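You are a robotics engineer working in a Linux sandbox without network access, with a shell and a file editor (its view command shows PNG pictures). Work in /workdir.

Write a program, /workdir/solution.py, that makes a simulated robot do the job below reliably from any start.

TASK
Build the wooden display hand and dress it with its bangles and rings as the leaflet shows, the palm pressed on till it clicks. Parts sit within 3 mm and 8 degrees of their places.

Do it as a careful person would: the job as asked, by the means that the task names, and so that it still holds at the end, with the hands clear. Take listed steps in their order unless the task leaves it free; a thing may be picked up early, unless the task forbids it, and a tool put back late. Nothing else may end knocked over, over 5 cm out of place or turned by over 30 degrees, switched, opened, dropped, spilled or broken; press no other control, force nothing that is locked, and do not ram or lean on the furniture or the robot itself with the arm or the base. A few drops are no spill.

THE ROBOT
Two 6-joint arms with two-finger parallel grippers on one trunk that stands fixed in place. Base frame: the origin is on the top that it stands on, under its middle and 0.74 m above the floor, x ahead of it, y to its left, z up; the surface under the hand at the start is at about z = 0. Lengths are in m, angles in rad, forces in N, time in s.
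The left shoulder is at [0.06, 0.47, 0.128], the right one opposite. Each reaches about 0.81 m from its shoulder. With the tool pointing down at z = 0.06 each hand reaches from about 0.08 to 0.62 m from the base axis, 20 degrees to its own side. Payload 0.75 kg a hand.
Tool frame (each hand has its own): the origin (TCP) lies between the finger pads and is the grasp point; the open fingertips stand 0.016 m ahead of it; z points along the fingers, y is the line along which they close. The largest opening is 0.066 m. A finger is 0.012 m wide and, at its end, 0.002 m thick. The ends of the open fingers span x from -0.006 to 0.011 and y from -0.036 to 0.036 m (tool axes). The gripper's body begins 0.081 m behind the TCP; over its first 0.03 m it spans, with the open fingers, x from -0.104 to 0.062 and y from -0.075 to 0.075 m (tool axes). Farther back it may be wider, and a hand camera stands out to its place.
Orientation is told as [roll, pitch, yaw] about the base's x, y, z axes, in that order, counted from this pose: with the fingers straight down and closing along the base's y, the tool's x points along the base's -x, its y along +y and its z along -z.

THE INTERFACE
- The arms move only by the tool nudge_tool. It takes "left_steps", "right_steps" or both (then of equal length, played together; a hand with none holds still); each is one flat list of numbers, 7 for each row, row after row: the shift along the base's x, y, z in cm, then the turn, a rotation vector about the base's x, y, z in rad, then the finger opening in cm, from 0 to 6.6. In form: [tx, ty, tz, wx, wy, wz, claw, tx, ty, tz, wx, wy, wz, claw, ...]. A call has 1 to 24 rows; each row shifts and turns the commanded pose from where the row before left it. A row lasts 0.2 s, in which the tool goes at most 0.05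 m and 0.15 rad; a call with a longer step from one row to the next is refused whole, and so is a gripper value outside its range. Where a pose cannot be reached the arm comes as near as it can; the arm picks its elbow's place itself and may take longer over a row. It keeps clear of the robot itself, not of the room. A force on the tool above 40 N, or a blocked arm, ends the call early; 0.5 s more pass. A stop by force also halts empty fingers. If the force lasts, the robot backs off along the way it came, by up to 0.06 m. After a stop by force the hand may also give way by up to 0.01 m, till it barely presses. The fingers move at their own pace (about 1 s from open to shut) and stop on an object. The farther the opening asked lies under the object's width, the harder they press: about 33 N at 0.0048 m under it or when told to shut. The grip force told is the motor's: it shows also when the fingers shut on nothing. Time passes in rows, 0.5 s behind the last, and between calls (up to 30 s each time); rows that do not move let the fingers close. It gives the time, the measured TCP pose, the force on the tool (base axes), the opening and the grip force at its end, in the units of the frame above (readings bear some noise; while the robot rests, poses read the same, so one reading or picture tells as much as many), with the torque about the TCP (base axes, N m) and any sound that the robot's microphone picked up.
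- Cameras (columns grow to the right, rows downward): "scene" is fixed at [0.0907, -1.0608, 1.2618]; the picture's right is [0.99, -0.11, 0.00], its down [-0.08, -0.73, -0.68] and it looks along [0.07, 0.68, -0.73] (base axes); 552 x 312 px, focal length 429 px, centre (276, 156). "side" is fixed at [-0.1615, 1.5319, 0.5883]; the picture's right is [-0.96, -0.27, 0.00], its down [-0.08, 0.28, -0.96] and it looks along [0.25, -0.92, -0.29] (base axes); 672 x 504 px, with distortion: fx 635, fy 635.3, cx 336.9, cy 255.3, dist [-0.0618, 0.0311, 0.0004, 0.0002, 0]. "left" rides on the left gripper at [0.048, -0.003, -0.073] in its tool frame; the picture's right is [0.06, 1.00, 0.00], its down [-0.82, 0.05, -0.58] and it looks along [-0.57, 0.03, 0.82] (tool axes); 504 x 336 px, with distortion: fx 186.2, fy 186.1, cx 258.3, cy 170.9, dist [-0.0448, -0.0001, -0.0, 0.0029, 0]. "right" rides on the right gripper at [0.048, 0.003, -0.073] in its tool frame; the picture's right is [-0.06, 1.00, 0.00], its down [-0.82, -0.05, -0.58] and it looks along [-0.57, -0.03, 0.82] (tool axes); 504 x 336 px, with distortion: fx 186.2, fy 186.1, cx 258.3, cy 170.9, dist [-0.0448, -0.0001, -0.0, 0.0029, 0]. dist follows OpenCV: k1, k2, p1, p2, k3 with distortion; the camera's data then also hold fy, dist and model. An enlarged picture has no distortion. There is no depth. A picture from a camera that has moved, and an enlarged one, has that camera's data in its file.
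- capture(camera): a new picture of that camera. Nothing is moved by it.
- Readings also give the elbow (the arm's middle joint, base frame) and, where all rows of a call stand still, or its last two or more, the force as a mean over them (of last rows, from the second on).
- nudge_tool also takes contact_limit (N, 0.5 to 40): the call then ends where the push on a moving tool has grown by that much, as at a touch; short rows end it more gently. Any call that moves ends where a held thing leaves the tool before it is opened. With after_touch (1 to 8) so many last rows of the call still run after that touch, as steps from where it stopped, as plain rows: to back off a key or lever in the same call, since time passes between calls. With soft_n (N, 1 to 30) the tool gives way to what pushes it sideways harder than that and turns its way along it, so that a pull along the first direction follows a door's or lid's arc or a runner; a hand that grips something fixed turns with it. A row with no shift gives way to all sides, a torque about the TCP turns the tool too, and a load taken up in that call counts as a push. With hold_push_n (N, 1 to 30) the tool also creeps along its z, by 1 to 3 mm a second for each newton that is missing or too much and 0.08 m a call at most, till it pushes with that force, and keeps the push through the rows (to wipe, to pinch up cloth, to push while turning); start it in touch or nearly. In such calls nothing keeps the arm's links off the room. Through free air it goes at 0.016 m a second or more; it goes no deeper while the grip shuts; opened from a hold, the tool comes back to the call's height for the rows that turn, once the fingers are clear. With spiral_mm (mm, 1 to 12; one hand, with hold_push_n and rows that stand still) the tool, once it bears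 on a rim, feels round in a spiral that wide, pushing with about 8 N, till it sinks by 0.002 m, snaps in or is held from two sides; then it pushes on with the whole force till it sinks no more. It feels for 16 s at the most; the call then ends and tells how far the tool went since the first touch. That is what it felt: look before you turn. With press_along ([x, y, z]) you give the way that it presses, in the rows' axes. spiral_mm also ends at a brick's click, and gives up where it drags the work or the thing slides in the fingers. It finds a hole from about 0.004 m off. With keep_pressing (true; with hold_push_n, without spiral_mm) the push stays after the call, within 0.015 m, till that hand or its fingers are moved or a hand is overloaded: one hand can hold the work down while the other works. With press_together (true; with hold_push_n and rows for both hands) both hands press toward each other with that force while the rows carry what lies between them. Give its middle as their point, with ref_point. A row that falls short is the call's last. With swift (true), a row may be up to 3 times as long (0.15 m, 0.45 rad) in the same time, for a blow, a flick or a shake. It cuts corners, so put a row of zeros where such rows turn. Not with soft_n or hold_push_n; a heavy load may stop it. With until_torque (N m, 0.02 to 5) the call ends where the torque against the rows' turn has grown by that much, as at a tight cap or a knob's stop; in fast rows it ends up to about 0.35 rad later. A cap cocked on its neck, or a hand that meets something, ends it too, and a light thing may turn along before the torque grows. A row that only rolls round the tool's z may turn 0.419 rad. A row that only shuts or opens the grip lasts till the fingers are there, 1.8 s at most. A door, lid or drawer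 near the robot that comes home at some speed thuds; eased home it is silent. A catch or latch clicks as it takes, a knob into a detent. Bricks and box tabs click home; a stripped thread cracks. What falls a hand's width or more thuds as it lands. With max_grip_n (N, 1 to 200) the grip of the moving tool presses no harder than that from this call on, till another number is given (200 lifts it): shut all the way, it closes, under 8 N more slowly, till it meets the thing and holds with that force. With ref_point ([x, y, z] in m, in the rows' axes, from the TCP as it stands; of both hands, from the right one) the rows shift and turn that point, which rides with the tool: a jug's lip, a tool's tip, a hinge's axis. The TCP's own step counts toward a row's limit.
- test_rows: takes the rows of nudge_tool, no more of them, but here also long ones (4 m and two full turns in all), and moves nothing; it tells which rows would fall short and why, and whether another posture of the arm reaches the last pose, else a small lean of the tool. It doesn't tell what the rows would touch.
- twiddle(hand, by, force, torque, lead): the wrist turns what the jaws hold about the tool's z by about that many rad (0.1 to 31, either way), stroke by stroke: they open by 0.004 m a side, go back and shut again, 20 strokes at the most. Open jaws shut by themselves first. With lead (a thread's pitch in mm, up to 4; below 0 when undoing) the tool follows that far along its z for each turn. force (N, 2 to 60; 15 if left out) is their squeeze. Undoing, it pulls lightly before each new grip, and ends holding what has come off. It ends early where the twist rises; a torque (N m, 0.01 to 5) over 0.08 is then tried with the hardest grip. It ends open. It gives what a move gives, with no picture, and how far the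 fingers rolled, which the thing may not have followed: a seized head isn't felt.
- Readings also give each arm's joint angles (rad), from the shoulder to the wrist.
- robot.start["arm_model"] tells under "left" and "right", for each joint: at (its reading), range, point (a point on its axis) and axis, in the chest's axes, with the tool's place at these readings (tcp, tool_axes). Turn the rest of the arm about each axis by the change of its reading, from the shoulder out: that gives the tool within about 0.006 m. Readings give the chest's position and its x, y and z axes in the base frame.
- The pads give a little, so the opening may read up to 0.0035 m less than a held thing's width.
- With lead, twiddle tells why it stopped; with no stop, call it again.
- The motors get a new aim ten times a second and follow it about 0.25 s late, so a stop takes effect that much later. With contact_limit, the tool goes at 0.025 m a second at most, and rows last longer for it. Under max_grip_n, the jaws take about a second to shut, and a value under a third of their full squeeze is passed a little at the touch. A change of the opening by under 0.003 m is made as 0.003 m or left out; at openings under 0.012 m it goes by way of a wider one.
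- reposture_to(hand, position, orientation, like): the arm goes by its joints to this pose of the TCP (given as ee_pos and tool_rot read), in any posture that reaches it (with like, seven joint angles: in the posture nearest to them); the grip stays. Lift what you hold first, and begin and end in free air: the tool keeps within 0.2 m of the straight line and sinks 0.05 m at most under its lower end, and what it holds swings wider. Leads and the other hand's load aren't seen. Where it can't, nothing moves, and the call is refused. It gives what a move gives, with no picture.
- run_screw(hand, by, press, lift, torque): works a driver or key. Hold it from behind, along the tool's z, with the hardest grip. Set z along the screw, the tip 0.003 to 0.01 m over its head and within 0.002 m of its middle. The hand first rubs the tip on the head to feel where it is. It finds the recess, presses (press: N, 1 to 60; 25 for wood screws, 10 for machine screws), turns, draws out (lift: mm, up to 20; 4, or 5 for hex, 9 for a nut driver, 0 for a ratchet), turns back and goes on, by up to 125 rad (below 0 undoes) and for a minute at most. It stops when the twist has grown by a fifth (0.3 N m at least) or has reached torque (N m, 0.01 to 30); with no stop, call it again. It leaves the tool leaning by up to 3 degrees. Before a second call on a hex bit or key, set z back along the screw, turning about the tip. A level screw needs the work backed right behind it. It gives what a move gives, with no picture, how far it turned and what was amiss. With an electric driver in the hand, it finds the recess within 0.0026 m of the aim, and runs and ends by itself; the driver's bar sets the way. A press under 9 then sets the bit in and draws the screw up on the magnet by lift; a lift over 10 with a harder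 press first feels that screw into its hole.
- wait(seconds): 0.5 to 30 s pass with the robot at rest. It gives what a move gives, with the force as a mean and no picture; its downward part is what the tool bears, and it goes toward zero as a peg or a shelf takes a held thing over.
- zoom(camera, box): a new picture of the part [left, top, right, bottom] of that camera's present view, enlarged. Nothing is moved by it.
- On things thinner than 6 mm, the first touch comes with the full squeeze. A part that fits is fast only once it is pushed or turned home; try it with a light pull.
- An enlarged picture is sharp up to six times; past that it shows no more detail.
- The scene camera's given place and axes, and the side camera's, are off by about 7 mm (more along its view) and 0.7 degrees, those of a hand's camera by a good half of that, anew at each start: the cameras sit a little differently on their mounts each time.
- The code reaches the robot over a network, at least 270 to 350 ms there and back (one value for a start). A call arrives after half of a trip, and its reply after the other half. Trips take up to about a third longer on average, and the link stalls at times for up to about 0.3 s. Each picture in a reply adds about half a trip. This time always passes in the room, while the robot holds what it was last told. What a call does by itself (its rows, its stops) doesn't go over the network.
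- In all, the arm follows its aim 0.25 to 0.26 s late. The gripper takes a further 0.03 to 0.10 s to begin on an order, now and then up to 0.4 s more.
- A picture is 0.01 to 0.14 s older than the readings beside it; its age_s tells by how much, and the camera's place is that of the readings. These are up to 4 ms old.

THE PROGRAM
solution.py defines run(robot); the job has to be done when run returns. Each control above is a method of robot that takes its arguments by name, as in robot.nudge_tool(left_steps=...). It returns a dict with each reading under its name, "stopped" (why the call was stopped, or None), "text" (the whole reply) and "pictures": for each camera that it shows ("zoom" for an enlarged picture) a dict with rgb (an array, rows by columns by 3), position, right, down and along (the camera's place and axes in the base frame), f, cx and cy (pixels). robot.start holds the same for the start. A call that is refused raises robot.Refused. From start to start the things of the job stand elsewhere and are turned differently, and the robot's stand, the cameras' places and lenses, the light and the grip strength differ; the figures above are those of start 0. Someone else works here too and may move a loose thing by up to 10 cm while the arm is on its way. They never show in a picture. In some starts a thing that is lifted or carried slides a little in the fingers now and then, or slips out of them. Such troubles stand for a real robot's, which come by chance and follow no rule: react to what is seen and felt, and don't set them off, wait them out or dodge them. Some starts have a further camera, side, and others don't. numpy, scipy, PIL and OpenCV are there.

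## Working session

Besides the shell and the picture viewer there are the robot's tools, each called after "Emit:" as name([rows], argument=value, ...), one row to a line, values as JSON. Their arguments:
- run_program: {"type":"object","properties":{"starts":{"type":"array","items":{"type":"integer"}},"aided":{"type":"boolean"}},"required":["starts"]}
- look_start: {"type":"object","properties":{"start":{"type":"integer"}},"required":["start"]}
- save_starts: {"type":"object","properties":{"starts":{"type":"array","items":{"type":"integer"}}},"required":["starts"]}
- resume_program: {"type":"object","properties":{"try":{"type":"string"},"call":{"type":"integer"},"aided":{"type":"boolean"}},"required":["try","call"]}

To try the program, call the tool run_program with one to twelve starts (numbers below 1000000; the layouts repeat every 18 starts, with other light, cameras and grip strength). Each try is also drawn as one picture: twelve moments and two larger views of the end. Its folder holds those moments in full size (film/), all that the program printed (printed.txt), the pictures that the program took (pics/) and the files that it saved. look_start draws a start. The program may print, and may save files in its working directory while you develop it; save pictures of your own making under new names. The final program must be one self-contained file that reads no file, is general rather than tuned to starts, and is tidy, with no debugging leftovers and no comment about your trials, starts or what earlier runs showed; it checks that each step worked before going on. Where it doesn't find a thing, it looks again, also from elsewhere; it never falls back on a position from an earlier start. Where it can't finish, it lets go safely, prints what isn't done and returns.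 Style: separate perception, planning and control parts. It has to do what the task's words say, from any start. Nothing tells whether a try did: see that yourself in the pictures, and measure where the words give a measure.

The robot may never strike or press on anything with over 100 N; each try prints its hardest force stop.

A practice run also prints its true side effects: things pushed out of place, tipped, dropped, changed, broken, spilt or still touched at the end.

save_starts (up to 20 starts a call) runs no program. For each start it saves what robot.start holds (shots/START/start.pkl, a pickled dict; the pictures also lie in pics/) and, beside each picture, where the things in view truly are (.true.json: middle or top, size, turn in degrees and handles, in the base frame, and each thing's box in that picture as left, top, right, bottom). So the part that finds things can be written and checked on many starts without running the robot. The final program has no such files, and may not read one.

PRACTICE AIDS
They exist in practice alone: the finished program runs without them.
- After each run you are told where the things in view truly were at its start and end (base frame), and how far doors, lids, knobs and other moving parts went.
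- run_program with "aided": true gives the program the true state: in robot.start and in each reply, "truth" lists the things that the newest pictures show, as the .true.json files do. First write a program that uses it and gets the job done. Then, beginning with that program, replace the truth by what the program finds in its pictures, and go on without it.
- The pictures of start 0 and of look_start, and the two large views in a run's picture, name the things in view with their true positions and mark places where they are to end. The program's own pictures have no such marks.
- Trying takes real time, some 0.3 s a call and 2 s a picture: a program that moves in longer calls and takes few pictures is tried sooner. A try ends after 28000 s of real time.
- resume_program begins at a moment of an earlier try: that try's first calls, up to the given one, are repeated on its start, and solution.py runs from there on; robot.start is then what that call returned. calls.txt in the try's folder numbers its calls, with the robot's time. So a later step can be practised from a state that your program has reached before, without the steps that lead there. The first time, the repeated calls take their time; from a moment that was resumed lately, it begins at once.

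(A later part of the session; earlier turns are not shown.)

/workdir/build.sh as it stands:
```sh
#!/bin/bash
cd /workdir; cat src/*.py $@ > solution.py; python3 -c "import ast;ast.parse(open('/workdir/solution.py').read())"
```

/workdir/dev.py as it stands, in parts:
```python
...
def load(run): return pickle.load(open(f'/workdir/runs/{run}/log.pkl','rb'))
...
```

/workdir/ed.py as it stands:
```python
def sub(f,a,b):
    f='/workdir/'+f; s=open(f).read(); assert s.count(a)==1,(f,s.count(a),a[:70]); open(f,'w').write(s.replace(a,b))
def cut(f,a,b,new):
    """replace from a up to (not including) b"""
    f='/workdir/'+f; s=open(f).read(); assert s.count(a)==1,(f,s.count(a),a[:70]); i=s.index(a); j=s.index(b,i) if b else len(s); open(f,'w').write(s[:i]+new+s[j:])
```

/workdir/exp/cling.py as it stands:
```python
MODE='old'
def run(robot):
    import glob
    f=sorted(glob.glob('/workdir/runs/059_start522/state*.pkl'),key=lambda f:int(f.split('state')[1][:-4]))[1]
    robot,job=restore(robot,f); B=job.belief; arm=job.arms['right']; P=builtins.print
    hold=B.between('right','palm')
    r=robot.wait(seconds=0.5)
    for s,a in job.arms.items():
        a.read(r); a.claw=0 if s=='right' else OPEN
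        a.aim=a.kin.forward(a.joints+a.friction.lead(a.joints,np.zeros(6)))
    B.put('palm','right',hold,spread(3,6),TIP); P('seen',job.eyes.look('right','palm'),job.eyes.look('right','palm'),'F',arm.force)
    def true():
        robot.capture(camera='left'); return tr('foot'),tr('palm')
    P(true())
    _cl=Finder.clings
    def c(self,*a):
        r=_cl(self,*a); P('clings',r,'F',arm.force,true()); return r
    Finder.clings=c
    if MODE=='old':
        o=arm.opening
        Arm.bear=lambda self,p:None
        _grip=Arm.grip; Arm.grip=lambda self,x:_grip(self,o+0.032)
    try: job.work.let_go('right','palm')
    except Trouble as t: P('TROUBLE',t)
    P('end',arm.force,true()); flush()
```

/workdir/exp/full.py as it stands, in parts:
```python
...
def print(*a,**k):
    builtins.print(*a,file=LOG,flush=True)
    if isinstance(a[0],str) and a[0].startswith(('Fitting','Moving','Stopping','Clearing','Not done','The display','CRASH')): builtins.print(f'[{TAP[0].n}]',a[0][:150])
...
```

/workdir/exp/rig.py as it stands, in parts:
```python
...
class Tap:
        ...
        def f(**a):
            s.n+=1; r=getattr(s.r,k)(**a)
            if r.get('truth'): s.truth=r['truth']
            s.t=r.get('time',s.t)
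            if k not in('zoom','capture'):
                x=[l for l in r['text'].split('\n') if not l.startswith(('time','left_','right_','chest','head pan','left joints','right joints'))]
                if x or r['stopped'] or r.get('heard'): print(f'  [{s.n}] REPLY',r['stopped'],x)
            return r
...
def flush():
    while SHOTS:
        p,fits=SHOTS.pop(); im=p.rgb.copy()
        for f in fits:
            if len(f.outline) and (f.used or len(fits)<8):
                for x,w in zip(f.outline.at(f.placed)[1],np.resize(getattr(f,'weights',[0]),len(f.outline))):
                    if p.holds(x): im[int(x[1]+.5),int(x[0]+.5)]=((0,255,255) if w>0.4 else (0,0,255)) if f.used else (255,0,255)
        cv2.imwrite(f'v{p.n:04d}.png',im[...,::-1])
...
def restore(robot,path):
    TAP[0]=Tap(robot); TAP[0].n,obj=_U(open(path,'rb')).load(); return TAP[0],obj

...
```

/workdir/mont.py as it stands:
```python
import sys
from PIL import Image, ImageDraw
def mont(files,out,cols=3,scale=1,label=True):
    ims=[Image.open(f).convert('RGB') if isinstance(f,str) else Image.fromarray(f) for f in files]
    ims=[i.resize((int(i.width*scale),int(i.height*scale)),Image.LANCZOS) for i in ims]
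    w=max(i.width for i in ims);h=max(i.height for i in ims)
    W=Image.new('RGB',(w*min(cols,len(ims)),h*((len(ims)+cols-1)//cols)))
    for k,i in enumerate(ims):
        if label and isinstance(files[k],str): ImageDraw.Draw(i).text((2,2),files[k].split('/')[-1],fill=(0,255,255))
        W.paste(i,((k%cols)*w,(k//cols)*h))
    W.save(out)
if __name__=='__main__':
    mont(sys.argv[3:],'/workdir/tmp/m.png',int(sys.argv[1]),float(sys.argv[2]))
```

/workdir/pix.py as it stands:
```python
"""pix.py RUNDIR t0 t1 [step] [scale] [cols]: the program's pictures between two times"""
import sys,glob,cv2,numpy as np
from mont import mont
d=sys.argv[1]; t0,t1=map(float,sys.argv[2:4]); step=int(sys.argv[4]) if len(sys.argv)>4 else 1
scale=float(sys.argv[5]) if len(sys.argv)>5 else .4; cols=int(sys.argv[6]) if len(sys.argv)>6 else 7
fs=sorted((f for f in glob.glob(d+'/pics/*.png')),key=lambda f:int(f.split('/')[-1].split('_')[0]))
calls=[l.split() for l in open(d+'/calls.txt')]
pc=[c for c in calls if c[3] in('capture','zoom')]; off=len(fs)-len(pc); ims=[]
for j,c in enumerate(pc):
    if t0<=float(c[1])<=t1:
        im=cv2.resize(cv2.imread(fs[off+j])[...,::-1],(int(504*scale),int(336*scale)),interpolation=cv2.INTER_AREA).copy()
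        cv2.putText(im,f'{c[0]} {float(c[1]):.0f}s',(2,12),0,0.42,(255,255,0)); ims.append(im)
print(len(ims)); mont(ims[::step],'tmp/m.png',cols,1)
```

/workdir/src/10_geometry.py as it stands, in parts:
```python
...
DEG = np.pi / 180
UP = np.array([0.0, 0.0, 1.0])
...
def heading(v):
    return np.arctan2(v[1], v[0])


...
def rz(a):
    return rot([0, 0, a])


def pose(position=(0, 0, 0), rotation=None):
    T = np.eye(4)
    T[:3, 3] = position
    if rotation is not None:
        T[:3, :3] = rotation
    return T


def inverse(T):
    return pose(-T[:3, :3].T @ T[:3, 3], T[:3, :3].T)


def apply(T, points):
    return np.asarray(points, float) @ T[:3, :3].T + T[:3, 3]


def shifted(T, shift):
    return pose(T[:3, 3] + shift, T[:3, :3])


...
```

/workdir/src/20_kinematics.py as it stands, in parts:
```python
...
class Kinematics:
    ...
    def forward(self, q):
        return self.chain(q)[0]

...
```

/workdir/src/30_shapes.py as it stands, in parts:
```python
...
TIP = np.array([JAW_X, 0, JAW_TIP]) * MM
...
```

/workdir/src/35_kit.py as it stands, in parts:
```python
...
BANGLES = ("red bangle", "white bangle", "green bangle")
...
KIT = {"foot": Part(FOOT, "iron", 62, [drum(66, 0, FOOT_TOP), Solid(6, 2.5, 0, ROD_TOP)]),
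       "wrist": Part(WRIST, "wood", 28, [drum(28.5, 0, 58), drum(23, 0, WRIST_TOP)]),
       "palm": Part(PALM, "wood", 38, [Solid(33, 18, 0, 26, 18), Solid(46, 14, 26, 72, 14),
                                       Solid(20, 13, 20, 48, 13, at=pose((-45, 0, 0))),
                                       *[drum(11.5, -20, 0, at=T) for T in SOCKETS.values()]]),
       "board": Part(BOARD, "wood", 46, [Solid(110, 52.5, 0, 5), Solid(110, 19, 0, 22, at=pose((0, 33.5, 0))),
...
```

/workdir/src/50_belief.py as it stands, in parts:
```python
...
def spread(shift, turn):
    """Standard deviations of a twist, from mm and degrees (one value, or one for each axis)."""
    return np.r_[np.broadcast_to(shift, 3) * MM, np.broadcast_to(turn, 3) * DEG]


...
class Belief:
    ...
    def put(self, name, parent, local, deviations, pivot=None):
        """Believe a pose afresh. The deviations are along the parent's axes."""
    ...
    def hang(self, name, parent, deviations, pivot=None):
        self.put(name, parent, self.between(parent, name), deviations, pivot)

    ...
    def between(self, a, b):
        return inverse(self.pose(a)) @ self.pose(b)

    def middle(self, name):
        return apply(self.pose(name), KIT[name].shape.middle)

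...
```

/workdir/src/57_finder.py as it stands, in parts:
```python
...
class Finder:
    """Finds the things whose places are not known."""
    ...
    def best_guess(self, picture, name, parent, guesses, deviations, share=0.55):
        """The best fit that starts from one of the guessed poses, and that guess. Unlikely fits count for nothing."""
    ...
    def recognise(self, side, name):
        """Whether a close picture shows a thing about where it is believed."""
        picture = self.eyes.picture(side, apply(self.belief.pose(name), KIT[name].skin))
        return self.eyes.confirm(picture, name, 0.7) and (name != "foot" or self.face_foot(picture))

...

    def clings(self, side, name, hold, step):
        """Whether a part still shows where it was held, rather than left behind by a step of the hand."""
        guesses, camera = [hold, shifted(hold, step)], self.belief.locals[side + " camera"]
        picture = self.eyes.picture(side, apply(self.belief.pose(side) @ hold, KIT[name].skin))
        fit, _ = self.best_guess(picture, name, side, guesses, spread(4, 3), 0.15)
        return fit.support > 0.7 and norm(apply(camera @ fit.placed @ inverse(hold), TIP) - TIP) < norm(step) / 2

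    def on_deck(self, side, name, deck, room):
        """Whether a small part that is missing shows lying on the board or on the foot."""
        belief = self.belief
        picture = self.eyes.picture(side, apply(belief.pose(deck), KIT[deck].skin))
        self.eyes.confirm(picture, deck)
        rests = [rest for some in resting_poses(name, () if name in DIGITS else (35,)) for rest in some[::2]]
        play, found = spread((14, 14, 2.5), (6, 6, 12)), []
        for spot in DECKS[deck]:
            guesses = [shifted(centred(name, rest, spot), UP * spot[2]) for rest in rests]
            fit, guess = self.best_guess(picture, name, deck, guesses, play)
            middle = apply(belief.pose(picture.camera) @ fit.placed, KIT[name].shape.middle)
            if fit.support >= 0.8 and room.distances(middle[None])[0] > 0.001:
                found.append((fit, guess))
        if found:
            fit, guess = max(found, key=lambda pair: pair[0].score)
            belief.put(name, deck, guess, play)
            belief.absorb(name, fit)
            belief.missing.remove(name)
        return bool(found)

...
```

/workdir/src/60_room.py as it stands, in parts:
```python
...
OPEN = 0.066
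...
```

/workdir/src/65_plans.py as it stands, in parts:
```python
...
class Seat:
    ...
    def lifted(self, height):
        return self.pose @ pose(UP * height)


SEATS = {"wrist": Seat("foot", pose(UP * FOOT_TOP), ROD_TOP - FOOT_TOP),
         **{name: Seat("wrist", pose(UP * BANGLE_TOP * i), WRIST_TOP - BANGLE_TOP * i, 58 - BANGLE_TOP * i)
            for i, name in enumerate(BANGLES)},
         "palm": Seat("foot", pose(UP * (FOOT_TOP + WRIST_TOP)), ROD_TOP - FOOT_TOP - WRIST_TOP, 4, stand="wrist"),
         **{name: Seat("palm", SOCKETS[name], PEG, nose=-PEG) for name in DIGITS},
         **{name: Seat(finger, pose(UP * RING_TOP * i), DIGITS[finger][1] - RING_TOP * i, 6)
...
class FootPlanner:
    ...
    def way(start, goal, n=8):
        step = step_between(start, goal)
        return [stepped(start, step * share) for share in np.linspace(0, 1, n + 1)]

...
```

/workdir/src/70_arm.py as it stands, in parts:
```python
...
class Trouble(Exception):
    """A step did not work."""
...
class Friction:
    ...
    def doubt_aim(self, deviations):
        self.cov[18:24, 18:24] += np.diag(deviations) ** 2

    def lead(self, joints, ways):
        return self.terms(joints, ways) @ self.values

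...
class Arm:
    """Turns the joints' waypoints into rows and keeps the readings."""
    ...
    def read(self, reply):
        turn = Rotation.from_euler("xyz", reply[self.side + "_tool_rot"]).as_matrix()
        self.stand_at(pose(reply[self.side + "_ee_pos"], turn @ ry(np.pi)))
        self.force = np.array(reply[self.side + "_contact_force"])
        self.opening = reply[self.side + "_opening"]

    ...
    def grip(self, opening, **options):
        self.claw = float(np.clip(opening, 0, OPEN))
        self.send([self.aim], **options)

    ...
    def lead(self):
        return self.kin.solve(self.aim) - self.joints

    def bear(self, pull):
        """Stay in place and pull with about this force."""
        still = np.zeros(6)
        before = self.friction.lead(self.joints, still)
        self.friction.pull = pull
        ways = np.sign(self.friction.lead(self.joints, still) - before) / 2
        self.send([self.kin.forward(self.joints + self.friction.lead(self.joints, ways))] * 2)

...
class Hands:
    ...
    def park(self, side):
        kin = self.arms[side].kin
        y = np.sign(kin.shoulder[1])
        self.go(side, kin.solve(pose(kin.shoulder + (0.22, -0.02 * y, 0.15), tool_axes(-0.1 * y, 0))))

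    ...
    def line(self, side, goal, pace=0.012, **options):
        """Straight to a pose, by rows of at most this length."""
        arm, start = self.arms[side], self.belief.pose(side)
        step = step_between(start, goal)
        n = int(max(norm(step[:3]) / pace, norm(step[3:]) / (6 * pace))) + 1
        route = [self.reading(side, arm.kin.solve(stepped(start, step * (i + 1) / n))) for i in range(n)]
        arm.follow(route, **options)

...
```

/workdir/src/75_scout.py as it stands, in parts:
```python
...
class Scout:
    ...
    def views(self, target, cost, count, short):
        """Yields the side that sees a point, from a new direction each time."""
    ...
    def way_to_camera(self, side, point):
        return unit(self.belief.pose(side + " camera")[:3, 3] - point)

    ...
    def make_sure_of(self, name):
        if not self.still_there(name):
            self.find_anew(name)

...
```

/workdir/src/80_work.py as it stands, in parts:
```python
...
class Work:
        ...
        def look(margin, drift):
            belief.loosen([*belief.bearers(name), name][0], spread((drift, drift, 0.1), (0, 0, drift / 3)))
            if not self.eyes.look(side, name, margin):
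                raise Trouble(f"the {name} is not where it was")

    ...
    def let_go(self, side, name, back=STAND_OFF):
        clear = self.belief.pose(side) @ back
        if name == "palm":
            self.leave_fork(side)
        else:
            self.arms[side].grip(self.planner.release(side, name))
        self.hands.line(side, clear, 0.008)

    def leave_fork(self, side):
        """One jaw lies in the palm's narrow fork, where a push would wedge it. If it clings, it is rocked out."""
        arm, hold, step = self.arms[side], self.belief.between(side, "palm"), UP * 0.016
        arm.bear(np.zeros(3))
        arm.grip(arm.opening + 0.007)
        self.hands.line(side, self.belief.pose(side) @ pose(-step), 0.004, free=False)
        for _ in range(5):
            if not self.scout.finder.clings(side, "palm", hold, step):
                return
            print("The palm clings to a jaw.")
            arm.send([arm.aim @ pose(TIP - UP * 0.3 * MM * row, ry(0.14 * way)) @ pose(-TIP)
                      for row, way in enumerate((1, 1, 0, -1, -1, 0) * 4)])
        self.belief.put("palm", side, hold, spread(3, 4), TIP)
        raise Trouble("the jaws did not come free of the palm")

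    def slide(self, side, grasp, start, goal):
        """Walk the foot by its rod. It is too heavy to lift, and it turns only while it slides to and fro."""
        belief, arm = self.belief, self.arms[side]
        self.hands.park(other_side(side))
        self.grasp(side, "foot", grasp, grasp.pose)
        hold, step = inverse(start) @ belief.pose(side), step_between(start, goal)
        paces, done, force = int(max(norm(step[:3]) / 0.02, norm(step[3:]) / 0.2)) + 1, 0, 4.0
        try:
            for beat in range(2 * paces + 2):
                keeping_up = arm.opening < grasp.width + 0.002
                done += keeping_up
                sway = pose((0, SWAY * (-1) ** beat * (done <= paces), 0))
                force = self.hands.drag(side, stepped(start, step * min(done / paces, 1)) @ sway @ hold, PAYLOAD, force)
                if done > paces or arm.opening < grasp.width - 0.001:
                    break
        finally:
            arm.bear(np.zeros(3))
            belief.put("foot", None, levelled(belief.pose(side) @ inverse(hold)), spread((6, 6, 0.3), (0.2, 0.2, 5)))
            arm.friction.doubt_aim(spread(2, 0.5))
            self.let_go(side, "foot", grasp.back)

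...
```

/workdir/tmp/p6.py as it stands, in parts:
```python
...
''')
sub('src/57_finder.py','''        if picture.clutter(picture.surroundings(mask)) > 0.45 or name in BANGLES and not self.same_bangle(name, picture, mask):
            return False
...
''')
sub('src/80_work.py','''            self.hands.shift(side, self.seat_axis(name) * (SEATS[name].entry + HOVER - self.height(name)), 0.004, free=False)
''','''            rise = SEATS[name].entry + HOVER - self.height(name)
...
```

View /workdir/tmp/m.png

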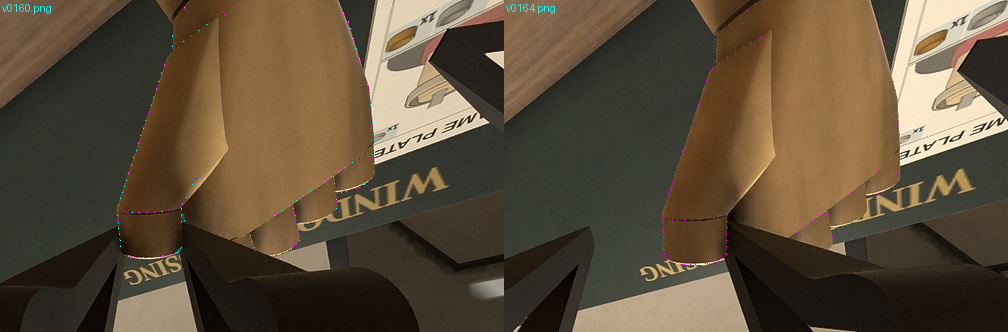

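```bash
cd /workdir && python3 - <<'E'
from ed import *
cut('src/57_finder.py','    def clings(','    def on_deck(','''    def clings(self, side, name, hold, step):
        """Whether a part still shows as deep in the jaws as it was held, though the hand has drawn back a step."""
        guesses, camera = [hold, shifted(hold, UP * step)], self.belief.locals[side + " camera"]
        picture = self.eyes.picture(side, apply(self.belief.pose(side) @ hold, KIT[name].skin))
        fit, _ = self.best_guess(picture, name, side, guesses, spread(4, 3), 0.15)
        return fit.support > 0.7 and (apply(camera @ fit.placed @ inverse(hold), TIP) - TIP)[2] < 0.4 * step

''')
sub('src/80_work.py','self.belief.between(side, "palm"), UP * 0.016','self.belief.between(side, "palm"), 0.016')
sub('src/80_work.py','@ pose(-step), 0.004','@ pose(-UP * step), 0.004')
E
./build.sh exp/rig.py exp/full.py exp/cling.py
```

```text
(no output)
```

Emit:
resume_program(try="057_start522", call=273, aided=true)

```text
start 522: the program ran to its end; ended at 460 s after 16 calls; force stops 0; side effects: show palm is still touched; picture: runs/061_start522/film.png
truly, at the start (base frame, m): display foot middle [0.314, 0.021, 0.06], turned 60.0 degrees; wooden wrist middle [0.111, 0.251, 0.038], turned -161.0 degrees; resin bangle middle [0.403, -0.148, 0.008], turned -28.0 degrees; resin bangle middle [0.165, -0.046, 0.008], turned 79.0 degrees; resin bangle middle [0.2, -0.257, 0.008], turned -170.0 degrees; wooden thumb middle [0.072, 0.034, 0.032], turned 154.0 degrees; medium wooden finger middle [0.255, 0.349, 0.049], turned -62.0 degrees; long wooden finger middle [0.295, 0.273, 0.056], turned -62.0 degrees; medium wooden finger middle [0.335, 0.197, 0.049], turned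 -62.0 degrees; short wooden finger middle [0.275, 0.311, 0.041], turned -62.0 degrees; band ring middle [0.243, 0.245, 0.023], turned -62.0 degrees; band ring middle [0.276, 0.184, 0.023], turned -62.0 degrees; band ring middle [0.21, 0.307, 0.023], turned -62.0 degrees; wooden palm middle [0.36, -0.349, 0.015], turned 178.0 degrees; necklace case middle [0.56, -0.44, 0.053], turned -87.0 degrees; necklace case middle [0.56, -0.44, 0.018], turned -94.0 degrees
truly, at the end (base frame, m): display foot middle [0.344, 0.028, 0.062], turned 42.0 degrees; wooden wrist middle [0.345, 0.028, 0.06], turned -158.0 degrees; resin bangle middle [0.346, 0.029, 0.03], turned -31.0 degrees; resin bangle middle [0.344, 0.028, 0.045], turned 49.0 degrees; resin bangle middle [0.345, 0.028, 0.06], turned 119.0 degrees; wooden thumb middle [0.072, 0.034, 0.032], turned 154.0 degrees; medium wooden finger middle [0.255, 0.349, 0.049], turned -62.0 degrees; long wooden finger middle [0.295, 0.273, 0.056], turned -62.0 degrees; medium wooden finger middle [0.335, 0.197, 0.049], turned -62.0 degrees; short wooden finger middle [0.275, 0.311, 0.041], turned -62.0 degrees; band ring middle [0.243, 0.245, 0.023], turned -62.0 degrees; band ring middle [0.276, 0.184, 0.023], turned -62.0 degrees; band ring middle [0.21, 0.307, 0.023], turned -62.0 degrees; wooden palm middle [0.329, 0.021, 0.144], turned 38.0 degrees; peg board middle [0.265, 0.257, 0.012], turned -62.0 degrees; leaflet middle [0.505, 0.338, 0.133], turned -90.0 degrees
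seen True True F [-3.7 -6.  10.5]
([([0.353, 0.037, 0.06], 56.0, 0)], [([0.345, 0.026, 0.142], 56.0, 1)])
clings True F [  0.9 -16.2  11.4] ([([0.352, 0.04, 0.06], 54.0, 0)], [([0.343, 0.029, 0.142], 51.0, 0)])
clings True F [ 4.6  2.3 11.3] ([([0.351, 0.039, 0.06], 54.0, 0)], [([0.342, 0.028, 0.142], 50.0, 1)])
clings False F [ 8.5  1.6 10.8] ([([0.351, 0.038, 0.06], 52.0, 0)], [([0.341, 0.027, 0.142], 48.0, 1)])
end [ 12.7 -10.3   1. ] ([([0.344, 0.029, 0.062], 42.0, 2)], [([0.329, 0.021, 0.144], 38.0, 3)])
```

```bash
cd /workdir && grep GUESS runs/061_start522/log.txt | cut -c1-150; python3 - <<'E'
from ed import *
sub('exp/cling.py','''        Arm.bear=lambda self,p:None
''','''        arm.grip(o+0.032); arm.aim=shifted(arm.aim,-UP*0.008)
''')
sub('exp/cling.py',"r=_cl(self,*a); P('clings',r,","r=_cl(self,*a); f=LAST[0][0]; P('clings',r,round(f.support,2),(apply(B.locals['right camera']@f.placed@inverse(a[2]),TIP)-TIP)*1e3,")
sub('exp/cling.py',"MODE='old'","""MODE='old'; LAST=[None]; _bg2=Finder.best_guess
def _g(self,*a): LAST[0]=_bg2(self,*a); return LAST[0]
Finder.best_guess=_g""")
E
./build.sh exp/rig.py exp/full.py exp/cling.py
```

```text
    [164] GUESS palm x2 sup 0.92 sh 0.74 sur 3.7 score 501 at [348.   40.4  97.3] [-0.1 -0.8 50.6] 0.1s
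    [167] GUESS palm x2 sup 0.83 sh 0.76 sur 3.9 score 380 at [346.7  41.4  97. ] [ 1.7 -0.1 50. ] 0.1s
    [170] GUESS palm x2 sup 0.59 sh 0.72 sur 3.9 score 107 at [340.5  41.7  93.7] [-0.1  1.5 54.5] 0.1s
```

Emit:
resume_program(try="057_start522", call=273, aided=true)

```text
start 522: the program ran to its end; ended at 449 s after 12 calls; force stops 0; side effects: show palm is still touched; picture: runs/062_start522/film.png
truly, at the start (base frame, m): display foot middle [0.314, 0.021, 0.06], turned 60.0 degrees; wooden wrist middle [0.111, 0.251, 0.038], turned -161.0 degrees; resin bangle middle [0.403, -0.148, 0.008], turned -28.0 degrees; resin bangle middle [0.165, -0.046, 0.008], turned 79.0 degrees; resin bangle middle [0.2, -0.257, 0.008], turned -170.0 degrees; wooden thumb middle [0.072, 0.034, 0.032], turned 154.0 degrees; medium wooden finger middle [0.255, 0.349, 0.049], turned -62.0 degrees; long wooden finger middle [0.295, 0.273, 0.056], turned -62.0 degrees; medium wooden finger middle [0.335, 0.197, 0.049], turned -62.0 degrees; short wooden finger middle [0.275, 0.311, 0.041], turned -62.0 degrees; band ring middle [0.243, 0.245, 0.023], turned -62.0 degrees; band ring middle [0.276, 0.184, 0.023], turned -62.0 degrees; band ring middle [0.21, 0.307, 0.023], turned -62.0 degrees; wooden palm middle [0.36, -0.349, 0.015], turned 178.0 degrees; necklace case middle [0.56, -0.44, 0.053], turned -87.0 degrees; necklace case middle [0.56, -0.44, 0.018], turned -94.0 degrees
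truly, at the end (base frame, m): display foot middle [0.344, 0.03, 0.063], turned 43.0 degrees; wooden wrist middle [0.344, 0.03, 0.061], turned -156.0 degrees; resin bangle middle [0.345, 0.03, 0.031], turned -29.0 degrees; resin bangle middle [0.344, 0.03, 0.046], turned 51.0 degrees; resin bangle middle [0.345, 0.03, 0.061], turned 122.0 degrees; wooden thumb middle [0.072, 0.034, 0.032], turned 154.0 degrees; medium wooden finger middle [0.255, 0.349, 0.049], turned -62.0 degrees; long wooden finger middle [0.295, 0.273, 0.056], turned -62.0 degrees; medium wooden finger middle [0.335, 0.197, 0.049], turned -62.0 degrees; short wooden finger middle [0.275, 0.311, 0.041], turned -62.0 degrees; band ring middle [0.243, 0.245, 0.023], turned -62.0 degrees; band ring middle [0.276, 0.184, 0.023], turned -62.0 degrees; band ring middle [0.21, 0.307, 0.023], turned -62.0 degrees; wooden palm middle [0.328, 0.022, 0.145], turned 40.0 degrees; peg board middle [0.265, 0.257, 0.012], turned -62.0 degrees; leaflet middle [0.505, 0.338, 0.133], turned -90.0 degrees
seen True True F [-3.7 -6.  10.5]
([([0.353, 0.037, 0.06], 56.0, 0)], [([0.345, 0.026, 0.142], 56.0, 1)])
clings False 0.67 [-2.9 15.6  0.8] F [  5.4 -12.5   6.7] ([([0.352, 0.039, 0.06], 54.0, 0)], [([0.343, 0.028, 0.142], 50.0, 1)])
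end [ 13.6 -18.3   5.2] ([([0.344, 0.03, 0.063], 44.0, 3)], [([0.328, 0.022, 0.145], 40.0, 4)])
```

```bash
cd /workdir && python3 - <<'E'
from ed import *
sub('exp/cling.py',"arm.grip(o+0.032); arm.aim=shifted(arm.aim,-UP*0.008)","arm.grip(o+0.032); arm.grip(o+0.007); arm.aim=shifted(arm.aim,-UP*0.012)")
sub('exp/cling.py',"_grip(self,o+0.032)","_grip(self,o+0.007)")
E
./build.sh exp/rig.py exp/full.py exp/cling.py
```

```text
(no output)
```

Emit:
resume_program(try="057_start522", call=273, aided=true)

```text
start 522: the program ran to its end; ended at 464 s after 19 calls; force stops 0; side effects: show palm is still touched; picture: runs/063_start522/film.png
truly, at the start (base frame, m): display foot middle [0.314, 0.021, 0.06], turned 60.0 degrees; wooden wrist middle [0.111, 0.251, 0.038], turned -161.0 degrees; resin bangle middle [0.403, -0.148, 0.008], turned -28.0 degrees; resin bangle middle [0.165, -0.046, 0.008], turned 79.0 degrees; resin bangle middle [0.2, -0.257, 0.008], turned -170.0 degrees; wooden thumb middle [0.072, 0.034, 0.032], turned 154.0 degrees; medium wooden finger middle [0.255, 0.349, 0.049], turned -62.0 degrees; long wooden finger middle [0.295, 0.273, 0.056], turned -62.0 degrees; medium wooden finger middle [0.335, 0.197, 0.049], turned -62.0 degrees; short wooden finger middle [0.275, 0.311, 0.041], turned -62.0 degrees; band ring middle [0.243, 0.245, 0.023], turned -62.0 degrees; band ring middle [0.276, 0.184, 0.023], turned -62.0 degrees; band ring middle [0.21, 0.307, 0.023], turned -62.0 degrees; wooden palm middle [0.36, -0.349, 0.015], turned 178.0 degrees; necklace case middle [0.56, -0.44, 0.053], turned -87.0 degrees; necklace case middle [0.56, -0.44, 0.018], turned -94.0 degrees
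truly, at the end (base frame, m): display foot middle [0.341, 0.022, 0.064], turned 39.0 degrees; wooden wrist middle [0.342, 0.022, 0.062], turned -161.0 degrees; resin bangle middle [0.344, 0.022, 0.032], turned -34.0 degrees; resin bangle middle [0.342, 0.022, 0.047], turned 46.0 degrees; resin bangle middle [0.342, 0.021, 0.062], turned 116.0 degrees; wooden thumb middle [0.072, 0.034, 0.032], turned 154.0 degrees; medium wooden finger middle [0.255, 0.349, 0.049], turned -62.0 degrees; long wooden finger middle [0.295, 0.273, 0.056], turned -62.0 degrees; medium wooden finger middle [0.335, 0.197, 0.049], turned -62.0 degrees; short wooden finger middle [0.275, 0.311, 0.041], turned -62.0 degrees; band ring middle [0.243, 0.245, 0.023], turned -62.0 degrees; band ring middle [0.276, 0.184, 0.023], turned -62.0 degrees; band ring middle [0.21, 0.307, 0.023], turned -62.0 degrees; wooden palm middle [0.322, 0.013, 0.146], turned 37.0 degrees; peg board middle [0.265, 0.257, 0.012], turned -62.0 degrees; leaflet middle [0.505, 0.338, 0.133], turned -90.0 degrees
seen True True F [-3.7 -6.  10.5]
([([0.353, 0.037, 0.06], 56.0, 0)], [([0.345, 0.026, 0.142], 56.0, 1)])
clings True 0.96 [-1.8  2.1 -1.3] F [9.6 1.8 0.5] ([([0.354, 0.034, 0.06], 53.0, 0)], [([0.344, 0.023, 0.142], 50.0, 2)])
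clings True 0.9 [-1.7  1.4 -2.7] F [4.7 4.8 3.5] ([([0.35, 0.026, 0.06], 45.0, 0)], [([0.339, 0.016, 0.142], 43.0, 2)])
clings False 0.58 [  2.9   3.2 -11. ] F [5.8 4.4 2.7] ([([0.347, 0.023, 0.06], 41.0, 0)], [([0.335, 0.014, 0.143], 40.0, 1)])
end [12.3 -6.1 -2.1] ([([0.341, 0.022, 0.064], 39.0, 4)], [([0.323, 0.013, 0.146], 38.0, 6)])
```

```bash
cd /workdir; sed -i "s/^MODE='old'/MODE='new'/" exp/cling.py && python3 - <<'E'
from ed import *
sub('exp/cling.py',"    try: job.work.let_go","    else: arm.aim=shifted(arm.aim,-UP*0.012)\n    try: job.work.let_go")
E
./build.sh exp/rig.py exp/full.py exp/cling.py; python3 mont.py 3 1 $(ls runs/063_start522/v*.png | tail -3)
```

```text
(no output)
```

View /workdir/tmp/m.png

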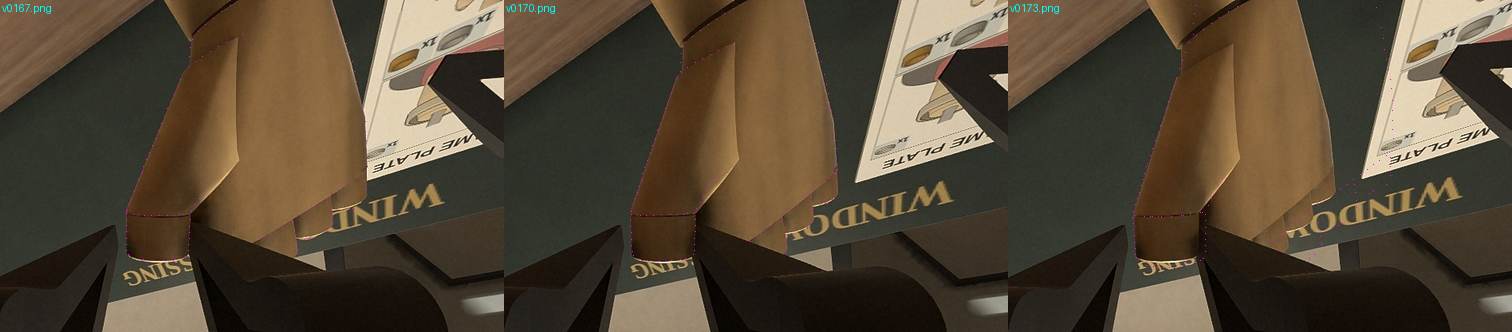

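Emit:
resume_program(try="057_start522", call=273, aided=true)

```text
start 522: the program ran to its end; ended at 448 s after 11 calls; force stops 0; side effects: none; picture: runs/064_start522/film.png
truly, at the start (base frame, m): display foot middle [0.314, 0.021, 0.06], turned 60.0 degrees; wooden wrist middle [0.111, 0.251, 0.038], turned -161.0 degrees; resin bangle middle [0.403, -0.148, 0.008], turned -28.0 degrees; resin bangle middle [0.165, -0.046, 0.008], turned 79.0 degrees; resin bangle middle [0.2, -0.257, 0.008], turned -170.0 degrees; wooden thumb middle [0.072, 0.034, 0.032], turned 154.0 degrees; medium wooden finger middle [0.255, 0.349, 0.049], turned -62.0 degrees; long wooden finger middle [0.295, 0.273, 0.056], turned -62.0 degrees; medium wooden finger middle [0.335, 0.197, 0.049], turned -62.0 degrees; short wooden finger middle [0.275, 0.311, 0.041], turned -62.0 degrees; band ring middle [0.243, 0.245, 0.023], turned -62.0 degrees; band ring middle [0.276, 0.184, 0.023], turned -62.0 degrees; band ring middle [0.21, 0.307, 0.023], turned -62.0 degrees; wooden palm middle [0.36, -0.349, 0.015], turned 178.0 degrees; necklace case middle [0.56, -0.44, 0.053], turned -87.0 degrees; necklace case middle [0.56, -0.44, 0.018], turned -94.0 degrees
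truly, at the end (base frame, m): display foot middle [0.353, 0.037, 0.06], turned 56.0 degrees; wooden wrist middle [0.354, 0.038, 0.058], turned -143.0 degrees; resin bangle middle [0.354, 0.038, 0.028], turned -16.0 degrees; resin bangle middle [0.353, 0.037, 0.043], turned 64.0 degrees; resin bangle middle [0.354, 0.037, 0.058], turned 134.0 degrees; wooden thumb middle [0.072, 0.034, 0.032], turned 154.0 degrees; medium wooden finger middle [0.255, 0.349, 0.049], turned -62.0 degrees; long wooden finger middle [0.295, 0.273, 0.056], turned -62.0 degrees; medium wooden finger middle [0.335, 0.197, 0.049], turned -62.0 degrees; short wooden finger middle [0.275, 0.311, 0.041], turned -62.0 degrees; band ring middle [0.243, 0.245, 0.023], turned -62.0 degrees; band ring middle [0.276, 0.184, 0.023], turned -62.0 degrees; band ring middle [0.21, 0.307, 0.023], turned -62.0 degrees; wooden palm middle [0.346, 0.025, 0.143], turned 58.0 degrees; peg board middle [0.265, 0.257, 0.012], turned -62.0 degrees; leaflet middle [0.505, 0.338, 0.133], turned -90.0 degrees
seen True True F [-3.7 -6.  10.5]
([([0.353, 0.037, 0.06], 56.0, 0)], [([0.345, 0.026, 0.142], 56.0, 1)])
clings False 0.96 [-7.2  4.7 14.6] F [ 1.4 -5.2 -0.5] ([([0.353, 0.037, 0.06], 56.0, 0)], [([0.346, 0.025, 0.143], 58.0, 0)])
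end [  1.2 -13.3   2.1] ([([0.353, 0.037, 0.06], 56.0, 0)], [([0.346, 0.025, 0.143], 58.0, 0)])
```

```bash
cd /workdir; python3 - <<'E'
from ed import *
cut('exp/cling.py',"    if MODE=='old':",None,'''    o=arm.opening; arm.grip(o+0.032); arm.grip(o+0.007); arm.aim=shifted(arm.aim,-UP*0.012); arm.bear(np.zeros(3))
    hold=B.between('right','palm'); start=B.pose('right'); H=job.hands
    def test(tag):
        H.line('right',start@pose(-UP*0.016),0.004,free=False); P(tag,end=' ')
        if not job.scout.finder.clings('right','palm',hold,0.016) and LAST[0][0].support>.7: raise SystemExit
        H.line('right',start,0.004,free=False); arm.bear(np.zeros(3))
    try:
        test('stuck?')
        arm.grip(0); P('closed',arm.opening); arm.bear(np.zeros(3)); arm.grip(o+0.005); test('regrip')
        for w in (1,-1):
            H.line('right',start@pose(TIP,rz(w*0.2))@pose(-TIP),0.004,free=False); H.line('right',start,0.004,free=False)
        test('roll')
        H.line('right',shifted(start@pose(-UP*0.012),UP*0.015),0.003,free=False); P(true()); start=shifted(start,UP*0.008); test('back+up')
    except SystemExit: P('FREE')
    flush()
''')
E
./build.sh exp/rig.py exp/full.py exp/cling.py
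```

```text
(no output)
```

Emit:
resume_program(try="057_start522", call=273, aided=true)

```text
start 522: the program ran to its end; ended at 484 s after 36 calls; force stops 0; side effects: show palm is still touched; picture: runs/065_start522/film.png
truly, at the start (base frame, m): display foot middle [0.314, 0.021, 0.06], turned 60.0 degrees; wooden wrist middle [0.111, 0.251, 0.038], turned -161.0 degrees; resin bangle middle [0.403, -0.148, 0.008], turned -28.0 degrees; resin bangle middle [0.165, -0.046, 0.008], turned 79.0 degrees; resin bangle middle [0.2, -0.257, 0.008], turned -170.0 degrees; wooden thumb middle [0.072, 0.034, 0.032], turned 154.0 degrees; medium wooden finger middle [0.255, 0.349, 0.049], turned -62.0 degrees; long wooden finger middle [0.295, 0.273, 0.056], turned -62.0 degrees; medium wooden finger middle [0.335, 0.197, 0.049], turned -62.0 degrees; short wooden finger middle [0.275, 0.311, 0.041], turned -62.0 degrees; band ring middle [0.243, 0.245, 0.023], turned -62.0 degrees; band ring middle [0.276, 0.184, 0.023], turned -62.0 degrees; band ring middle [0.21, 0.307, 0.023], turned -62.0 degrees; wooden palm middle [0.36, -0.349, 0.015], turned 178.0 degrees; necklace case middle [0.56, -0.44, 0.053], turned -87.0 degrees; necklace case middle [0.56, -0.44, 0.018], turned -94.0 degrees
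truly, at the end (base frame, m): display foot middle [0.354, 0.028, 0.06], turned 48.0 degrees; wooden wrist middle [0.354, 0.028, 0.058], turned -152.0 degrees; resin bangle middle [0.355, 0.028, 0.028], turned -24.0 degrees; resin bangle middle [0.354, 0.028, 0.043], turned 65.0 degrees; resin bangle middle [0.353, 0.028, 0.058], turned 74.0 degrees; wooden thumb middle [0.072, 0.034, 0.032], turned 154.0 degrees; medium wooden finger middle [0.255, 0.349, 0.049], turned -62.0 degrees; long wooden finger middle [0.295, 0.273, 0.056], turned -62.0 degrees; medium wooden finger middle [0.335, 0.197, 0.049], turned -62.0 degrees; short wooden finger middle [0.275, 0.311, 0.041], turned -62.0 degrees; band ring middle [0.243, 0.245, 0.023], turned -62.0 degrees; band ring middle [0.276, 0.184, 0.023], turned -62.0 degrees; band ring middle [0.21, 0.307, 0.023], turned -62.0 degrees; wooden palm middle [0.345, 0.019, 0.149], turned 50.0 degrees; peg board middle [0.265, 0.257, 0.012], turned -62.0 degrees; leaflet middle [0.505, 0.338, 0.133], turned -90.0 degrees
seen True True F [-3.7 -6.  10.5]
([([0.353, 0.037, 0.06], 56.0, 0)], [([0.345, 0.026, 0.142], 56.0, 1)])
stuck? clings True 0.92 [-1.9  2.3 -1.7] F [10.6 -0.4 -0.1] ([([0.353, 0.036, 0.06], 54.0, 0)], [([0.344, 0.024, 0.142], 52.0, 2)])
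closed 0.023
regrip clings True 0.91 [-2.   1.5 -1.4] F [ 8.3 -9.1  5.8] ([([0.353, 0.036, 0.06], 54.0, 0)], [([0.344, 0.024, 0.142], 53.0, 2)])
roll clings True 0.95 [-2.2  1.5 -1. ] F [10.1 -7.8  6.7] ([([0.353, 0.036, 0.06], 54.0, 0)], [([0.344, 0.023, 0.143], 52.0, 3)])
([([0.353, 0.035, 0.06], 54.0, 0)], [([0.344, 0.023, 0.144], 51.0, 2)])
back+up clings True 0.88 [-1.5  1.1 -3.4] F [10.3  3.1 -9.4] ([([0.353, 0.028, 0.06], 47.0, 0)], [([0.341, 0.018, 0.149], 44.0, 3)])
```

```bash
cd /workdir; python3 - <<'E'
from ed import *
cut('src/80_work.py','    def leave_fork(','    def slide(','''    def leave_fork(self, side):
        """One jaw lies in the palm's narrow fork, where a push or a wide opening would wedge it."""
        belief, arm, step = self.belief, self.arms[side], 0.02
        hold = belief.between(side, "palm")
        arm.bear(np.zeros(3))
        arm.grip(arm.opening + 0.007)
        here = belief.pose(side)
        self.hands.line(side, here @ pose(-UP * step), 0.004, free=False)
        if self.scout.finder.clings(side, "palm", hold, step):
            self.hands.line(side, here, 0.004, free=False)
            belief.put("palm", side, hold, spread(3, 4), TIP)
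            raise Trouble("the jaws did not come free of the palm")

''')
sub('src/57_finder.py','< 0.4 * step','< 0.3 * step')
E
./build.sh; python3 pix.py runs/057_start523 520 800 5 0.4 7
```

```text
62
```

View /workdir/tmp/m.png

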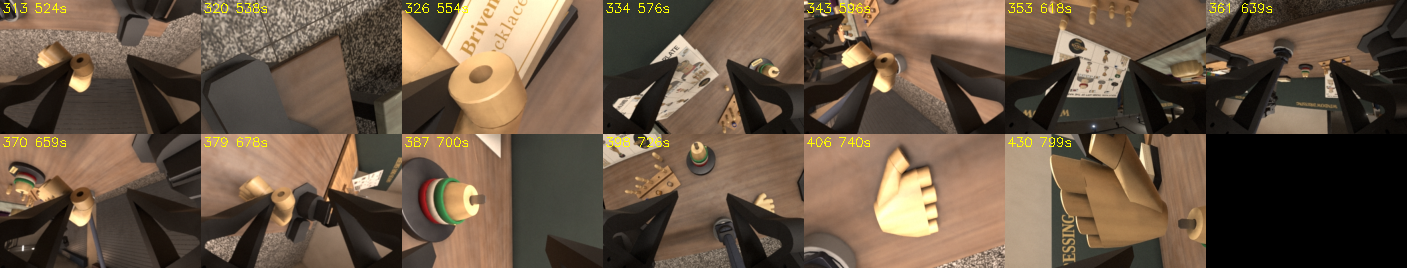

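```bash
cd /workdir && python3 pix.py runs/057_start523 795 890 3 0.5 6
```

```text
32
```

View /workdir/tmp/m.png

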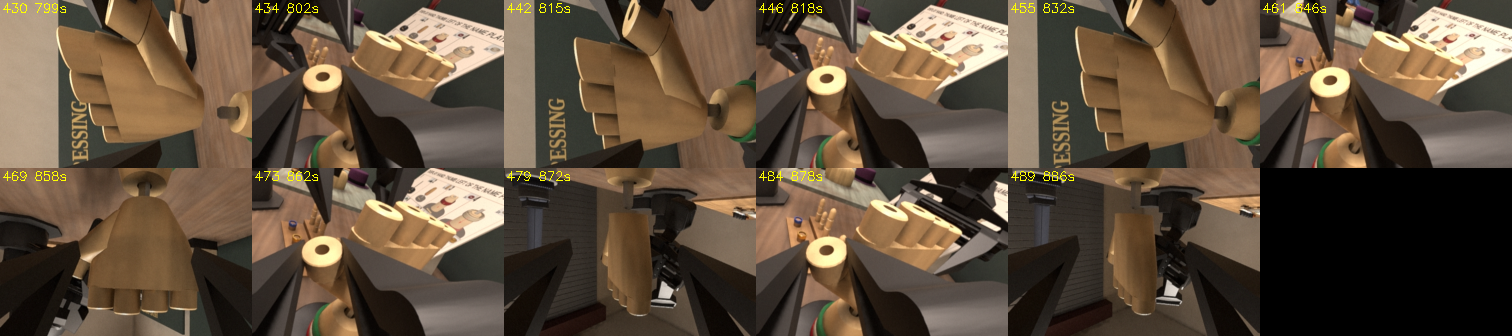

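```bash
cd /workdir && python3 - <<'E'
import glob,cv2,json,numpy as np
from mont import mont
d='runs/057_start523'
fs=sorted((f for f in glob.glob(d+'/pics/*.png')),key=lambda f:int(f.split('/')[-1].split('_')[0]))
calls=[l.split() for l in open(d+'/calls.txt')]
pc=[c for c in calls if c[3] in('capture','zoom')]; off=len(fs)-len(pc); ims=[]
for j,c in enumerate(pc):
    if int(c[0]) in (445,472,489):
        ims.append(cv2.imread(fs[off+j])[...,::-1].copy()); J=json.load(open(fs[off+j][:-4]+'.json')); print(c,J['position'],J['along'])
mont(ims,'tmp/m.png',3,1)
print(''.join(c[3][0] for c in calls[425:545]))
E
```

```text
['445', '818.0', 's', 'zoom'] [0.2029, 0.0972, 0.1921] [0.8757, -0.1188, -0.468]
['472', '860.9', 's', 'zoom'] [0.2784, 0.1572, 0.197] [0.3172, -0.94, -0.1255]
['489', '885.9', 's', 'zoom'] [0.4419, 0.1397, 0.14] [-0.6283, -0.7383, 0.2453]
nnnnzznzznnnnzznzznzznnnnnzznzznnnzznnnnzznzznzznzznnzznnzznzznzznnzznzznnnzznnnnnnnnzznzznzznnnnnnnnnzznzznnnnnnnnzznzz
```

View /workdir/tmp/m.png

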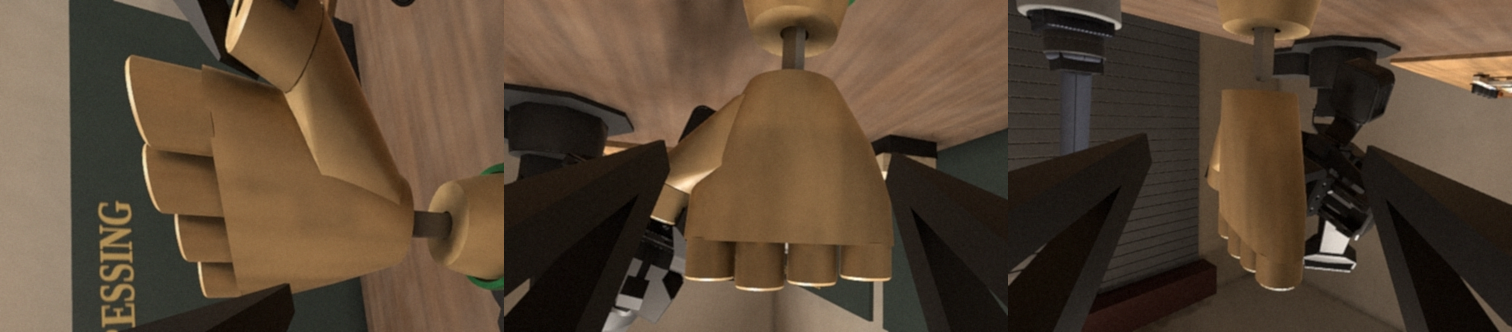

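```bash
cd /workdir; grep -n "def silhouette" -A9 src/40_pictures.py; grep -n "def holds" -A4 src/40_pictures.py; grep -n "def across" -A7 src/40_pictures.py;  grep -n "def spots" -A22 src/45_table.py; grep -n "def bearers" -A7 src/50_belief.py
cat > exp/refoot.py <<'E'
def run(robot):
    robot,job=restore(robot,'/workdir/runs/059_start522/state157.pkl'); B=job.belief; arm=job.arms['right']; P=builtins.print
    hold=B.between('right','palm'); r=robot.wait(seconds=0.5)
    for s,a in job.arms.items():
        a.read(r); a.claw=0 if s=='right' else OPEN
        a.aim=a.kin.forward(a.joints+a.friction.lead(a.joints,np.zeros(6))); a.friction.doubt_aim(spread(7,1.5))
    B.put('palm','right',hold,spread(3,6),TIP); job.eyes.look('right','palm'); arm.aim=shifted(arm.aim,-UP*0.012)
    B.put('foot',None,pose((.353,.037,0),rz(56*DEG)),spread((2,2,.2),(.1,.1,1)))
    for n in BANGLES: B.put(n,'wrist',SEATS[n].pose,spread(.7,1))
    B.hang('palm','foot',spread(1,1)); job.work.let_go('right','palm'); B.put('palm','foot',SEATS['palm'].lifted(0.002),spread(1,1))
    for s in job.arms: job.hands.park(s)
    f=lambda:f"{(B.pose('foot')[:2,3]*1e3).round()} {heading(B.pose('foot')[:3,0])/DEG:.0f}"
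    good=B.locals['foot']
    for side in job.scout.views(B.middle('foot'),lambda way:3*abs(way[2]-0.7),5,0.1):
        P('view',job.scout.way_to_camera(side,B.middle('foot')),job.scout.finder.recognise(side,'foot'),f(),TAP[0].n); B.put('foot',None,good,spread((2,2,.2),(.1,.1,1)))
    for d,a in (((.06,-.05,0),0),((-.03,.02,0),30)):
        B.put('foot',None,shifted(good,np.array(d))@pose((0,0,0),rz(a*DEG)),spread((1,1,.2),(.1,.1,1))); n=TAP[0].n
        try: job.scout.make_sure_of('foot'); P('refound',f(),n,TAP[0].n)
        except Trouble as t: P(t,n,TAP[0].n); break
    flush()
E
./build.sh exp/rig.py exp/full.py exp/refoot.py
```

```text
42:    def silhouette(self, shape, placed):
43-        mask = np.zeros(self.size[::-1], np.uint8)
44-        quads = apply(placed, shape.quads)
45-        for quad in self.project(quads[(quads[..., 2] > 0.005).all(1)]):
46-            cv2.fillConvexPoly(mask, np.round(quad).astype(np.int32), 1)
47-        return mask
48-
49-    def surroundings(self, mask):
50-        return cv2.dilate(mask, disc(12)) > cv2.dilate(mask, disc(4))
51-
39:    def holds(self, pixels, border=3):
40-        return ((pixels >= border) & (pixels <= self.size - 1 - border)).all(-1)
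41-
42-    def silhouette(self, shape, placed):
43-        mask = np.zeros(self.size[::-1], np.uint8)
57:    def across(self, image, pixels, normals, offsets):
58-        """Image values along short lines through the pixels."""
59-        grid = (pixels[:, None] + normals[:, None] * np.asarray(offsets)[None, :, None]).astype(np.float32)
60-        return cv2.remap(image, grid[..., 0], grid[..., 1], cv2.INTER_LINEAR, borderMode=cv2.BORDER_REPLICATE)
61-
62-    def steps(self, pixels, normals, reach, keep=4):
63-        """Offsets and strengths of the strongest colour steps along each normal."""
64-        offsets = np.arange(-reach - 2, reach + 3.0)
54:    def spots(self, part, height):
55-        """Points at this height where a patch has about the part's colour and girth, the likeliest first."""
56-        if self.open.sum() < 2000:
57-            return []
58-        mask = LOOKS[part.material](*tints(self.smooth, np.median(self.smooth[self.open], 0))) & self.open
59-        mask = cv2.morphologyEx(mask.astype(np.uint8), cv2.MORPH_CLOSE, disc(1 + int(part.girth / 0.018)))
60-        for contour in cv2.findContours(mask, cv2.RETR_EXTERNAL, cv2.CHAIN_APPROX_SIMPLE)[0]:
61-            cv2.fillPoly(mask, [cv2.convexHull(contour) if part.shape in (BANGLE, RING) else contour], 1)
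62-        inside = cv2.distanceTransform(np.pad(mask, 1), cv2.DIST_L2, 5)[1:-1, 1:-1]
63-        girth = inside * self.depth * (1 - height / self.eye[2]) / self.picture.f / part.girth
64-        count, labels, _, middles = cv2.connectedComponentsWithStats((girth > 0.55).astype(np.uint8))
65-        spots = []
66-        for k in range(1, count):
67-            x, y = np.round(middles[k]).astype(int)
68-            misfit = abs(np.log(girth[labels == k].max()))
69-            if misfit < 0.5 and self.rays[y, x, 2] < 0:
70-                spots.append((misfit, self.eye + self.rays[y, x] * (height - self.eye[2]) / self.rays[y, x, 2]))
71-        return [spot for _, spot in sorted(spots, key=lambda spot: spot[0])[:3]]
72-
73-
56:    def bearers(self, name):
57-        """All that a thing rests on or hangs from, the lowest first."""
58-        parent = self.parents.get(name)
59-        return [] if parent is None else [*self.bearers(parent), parent]
60-
61-    def resting_on(self, bearer):
62-        return [name for name in self.things() if bearer in self.bearers(name)]
63-
```

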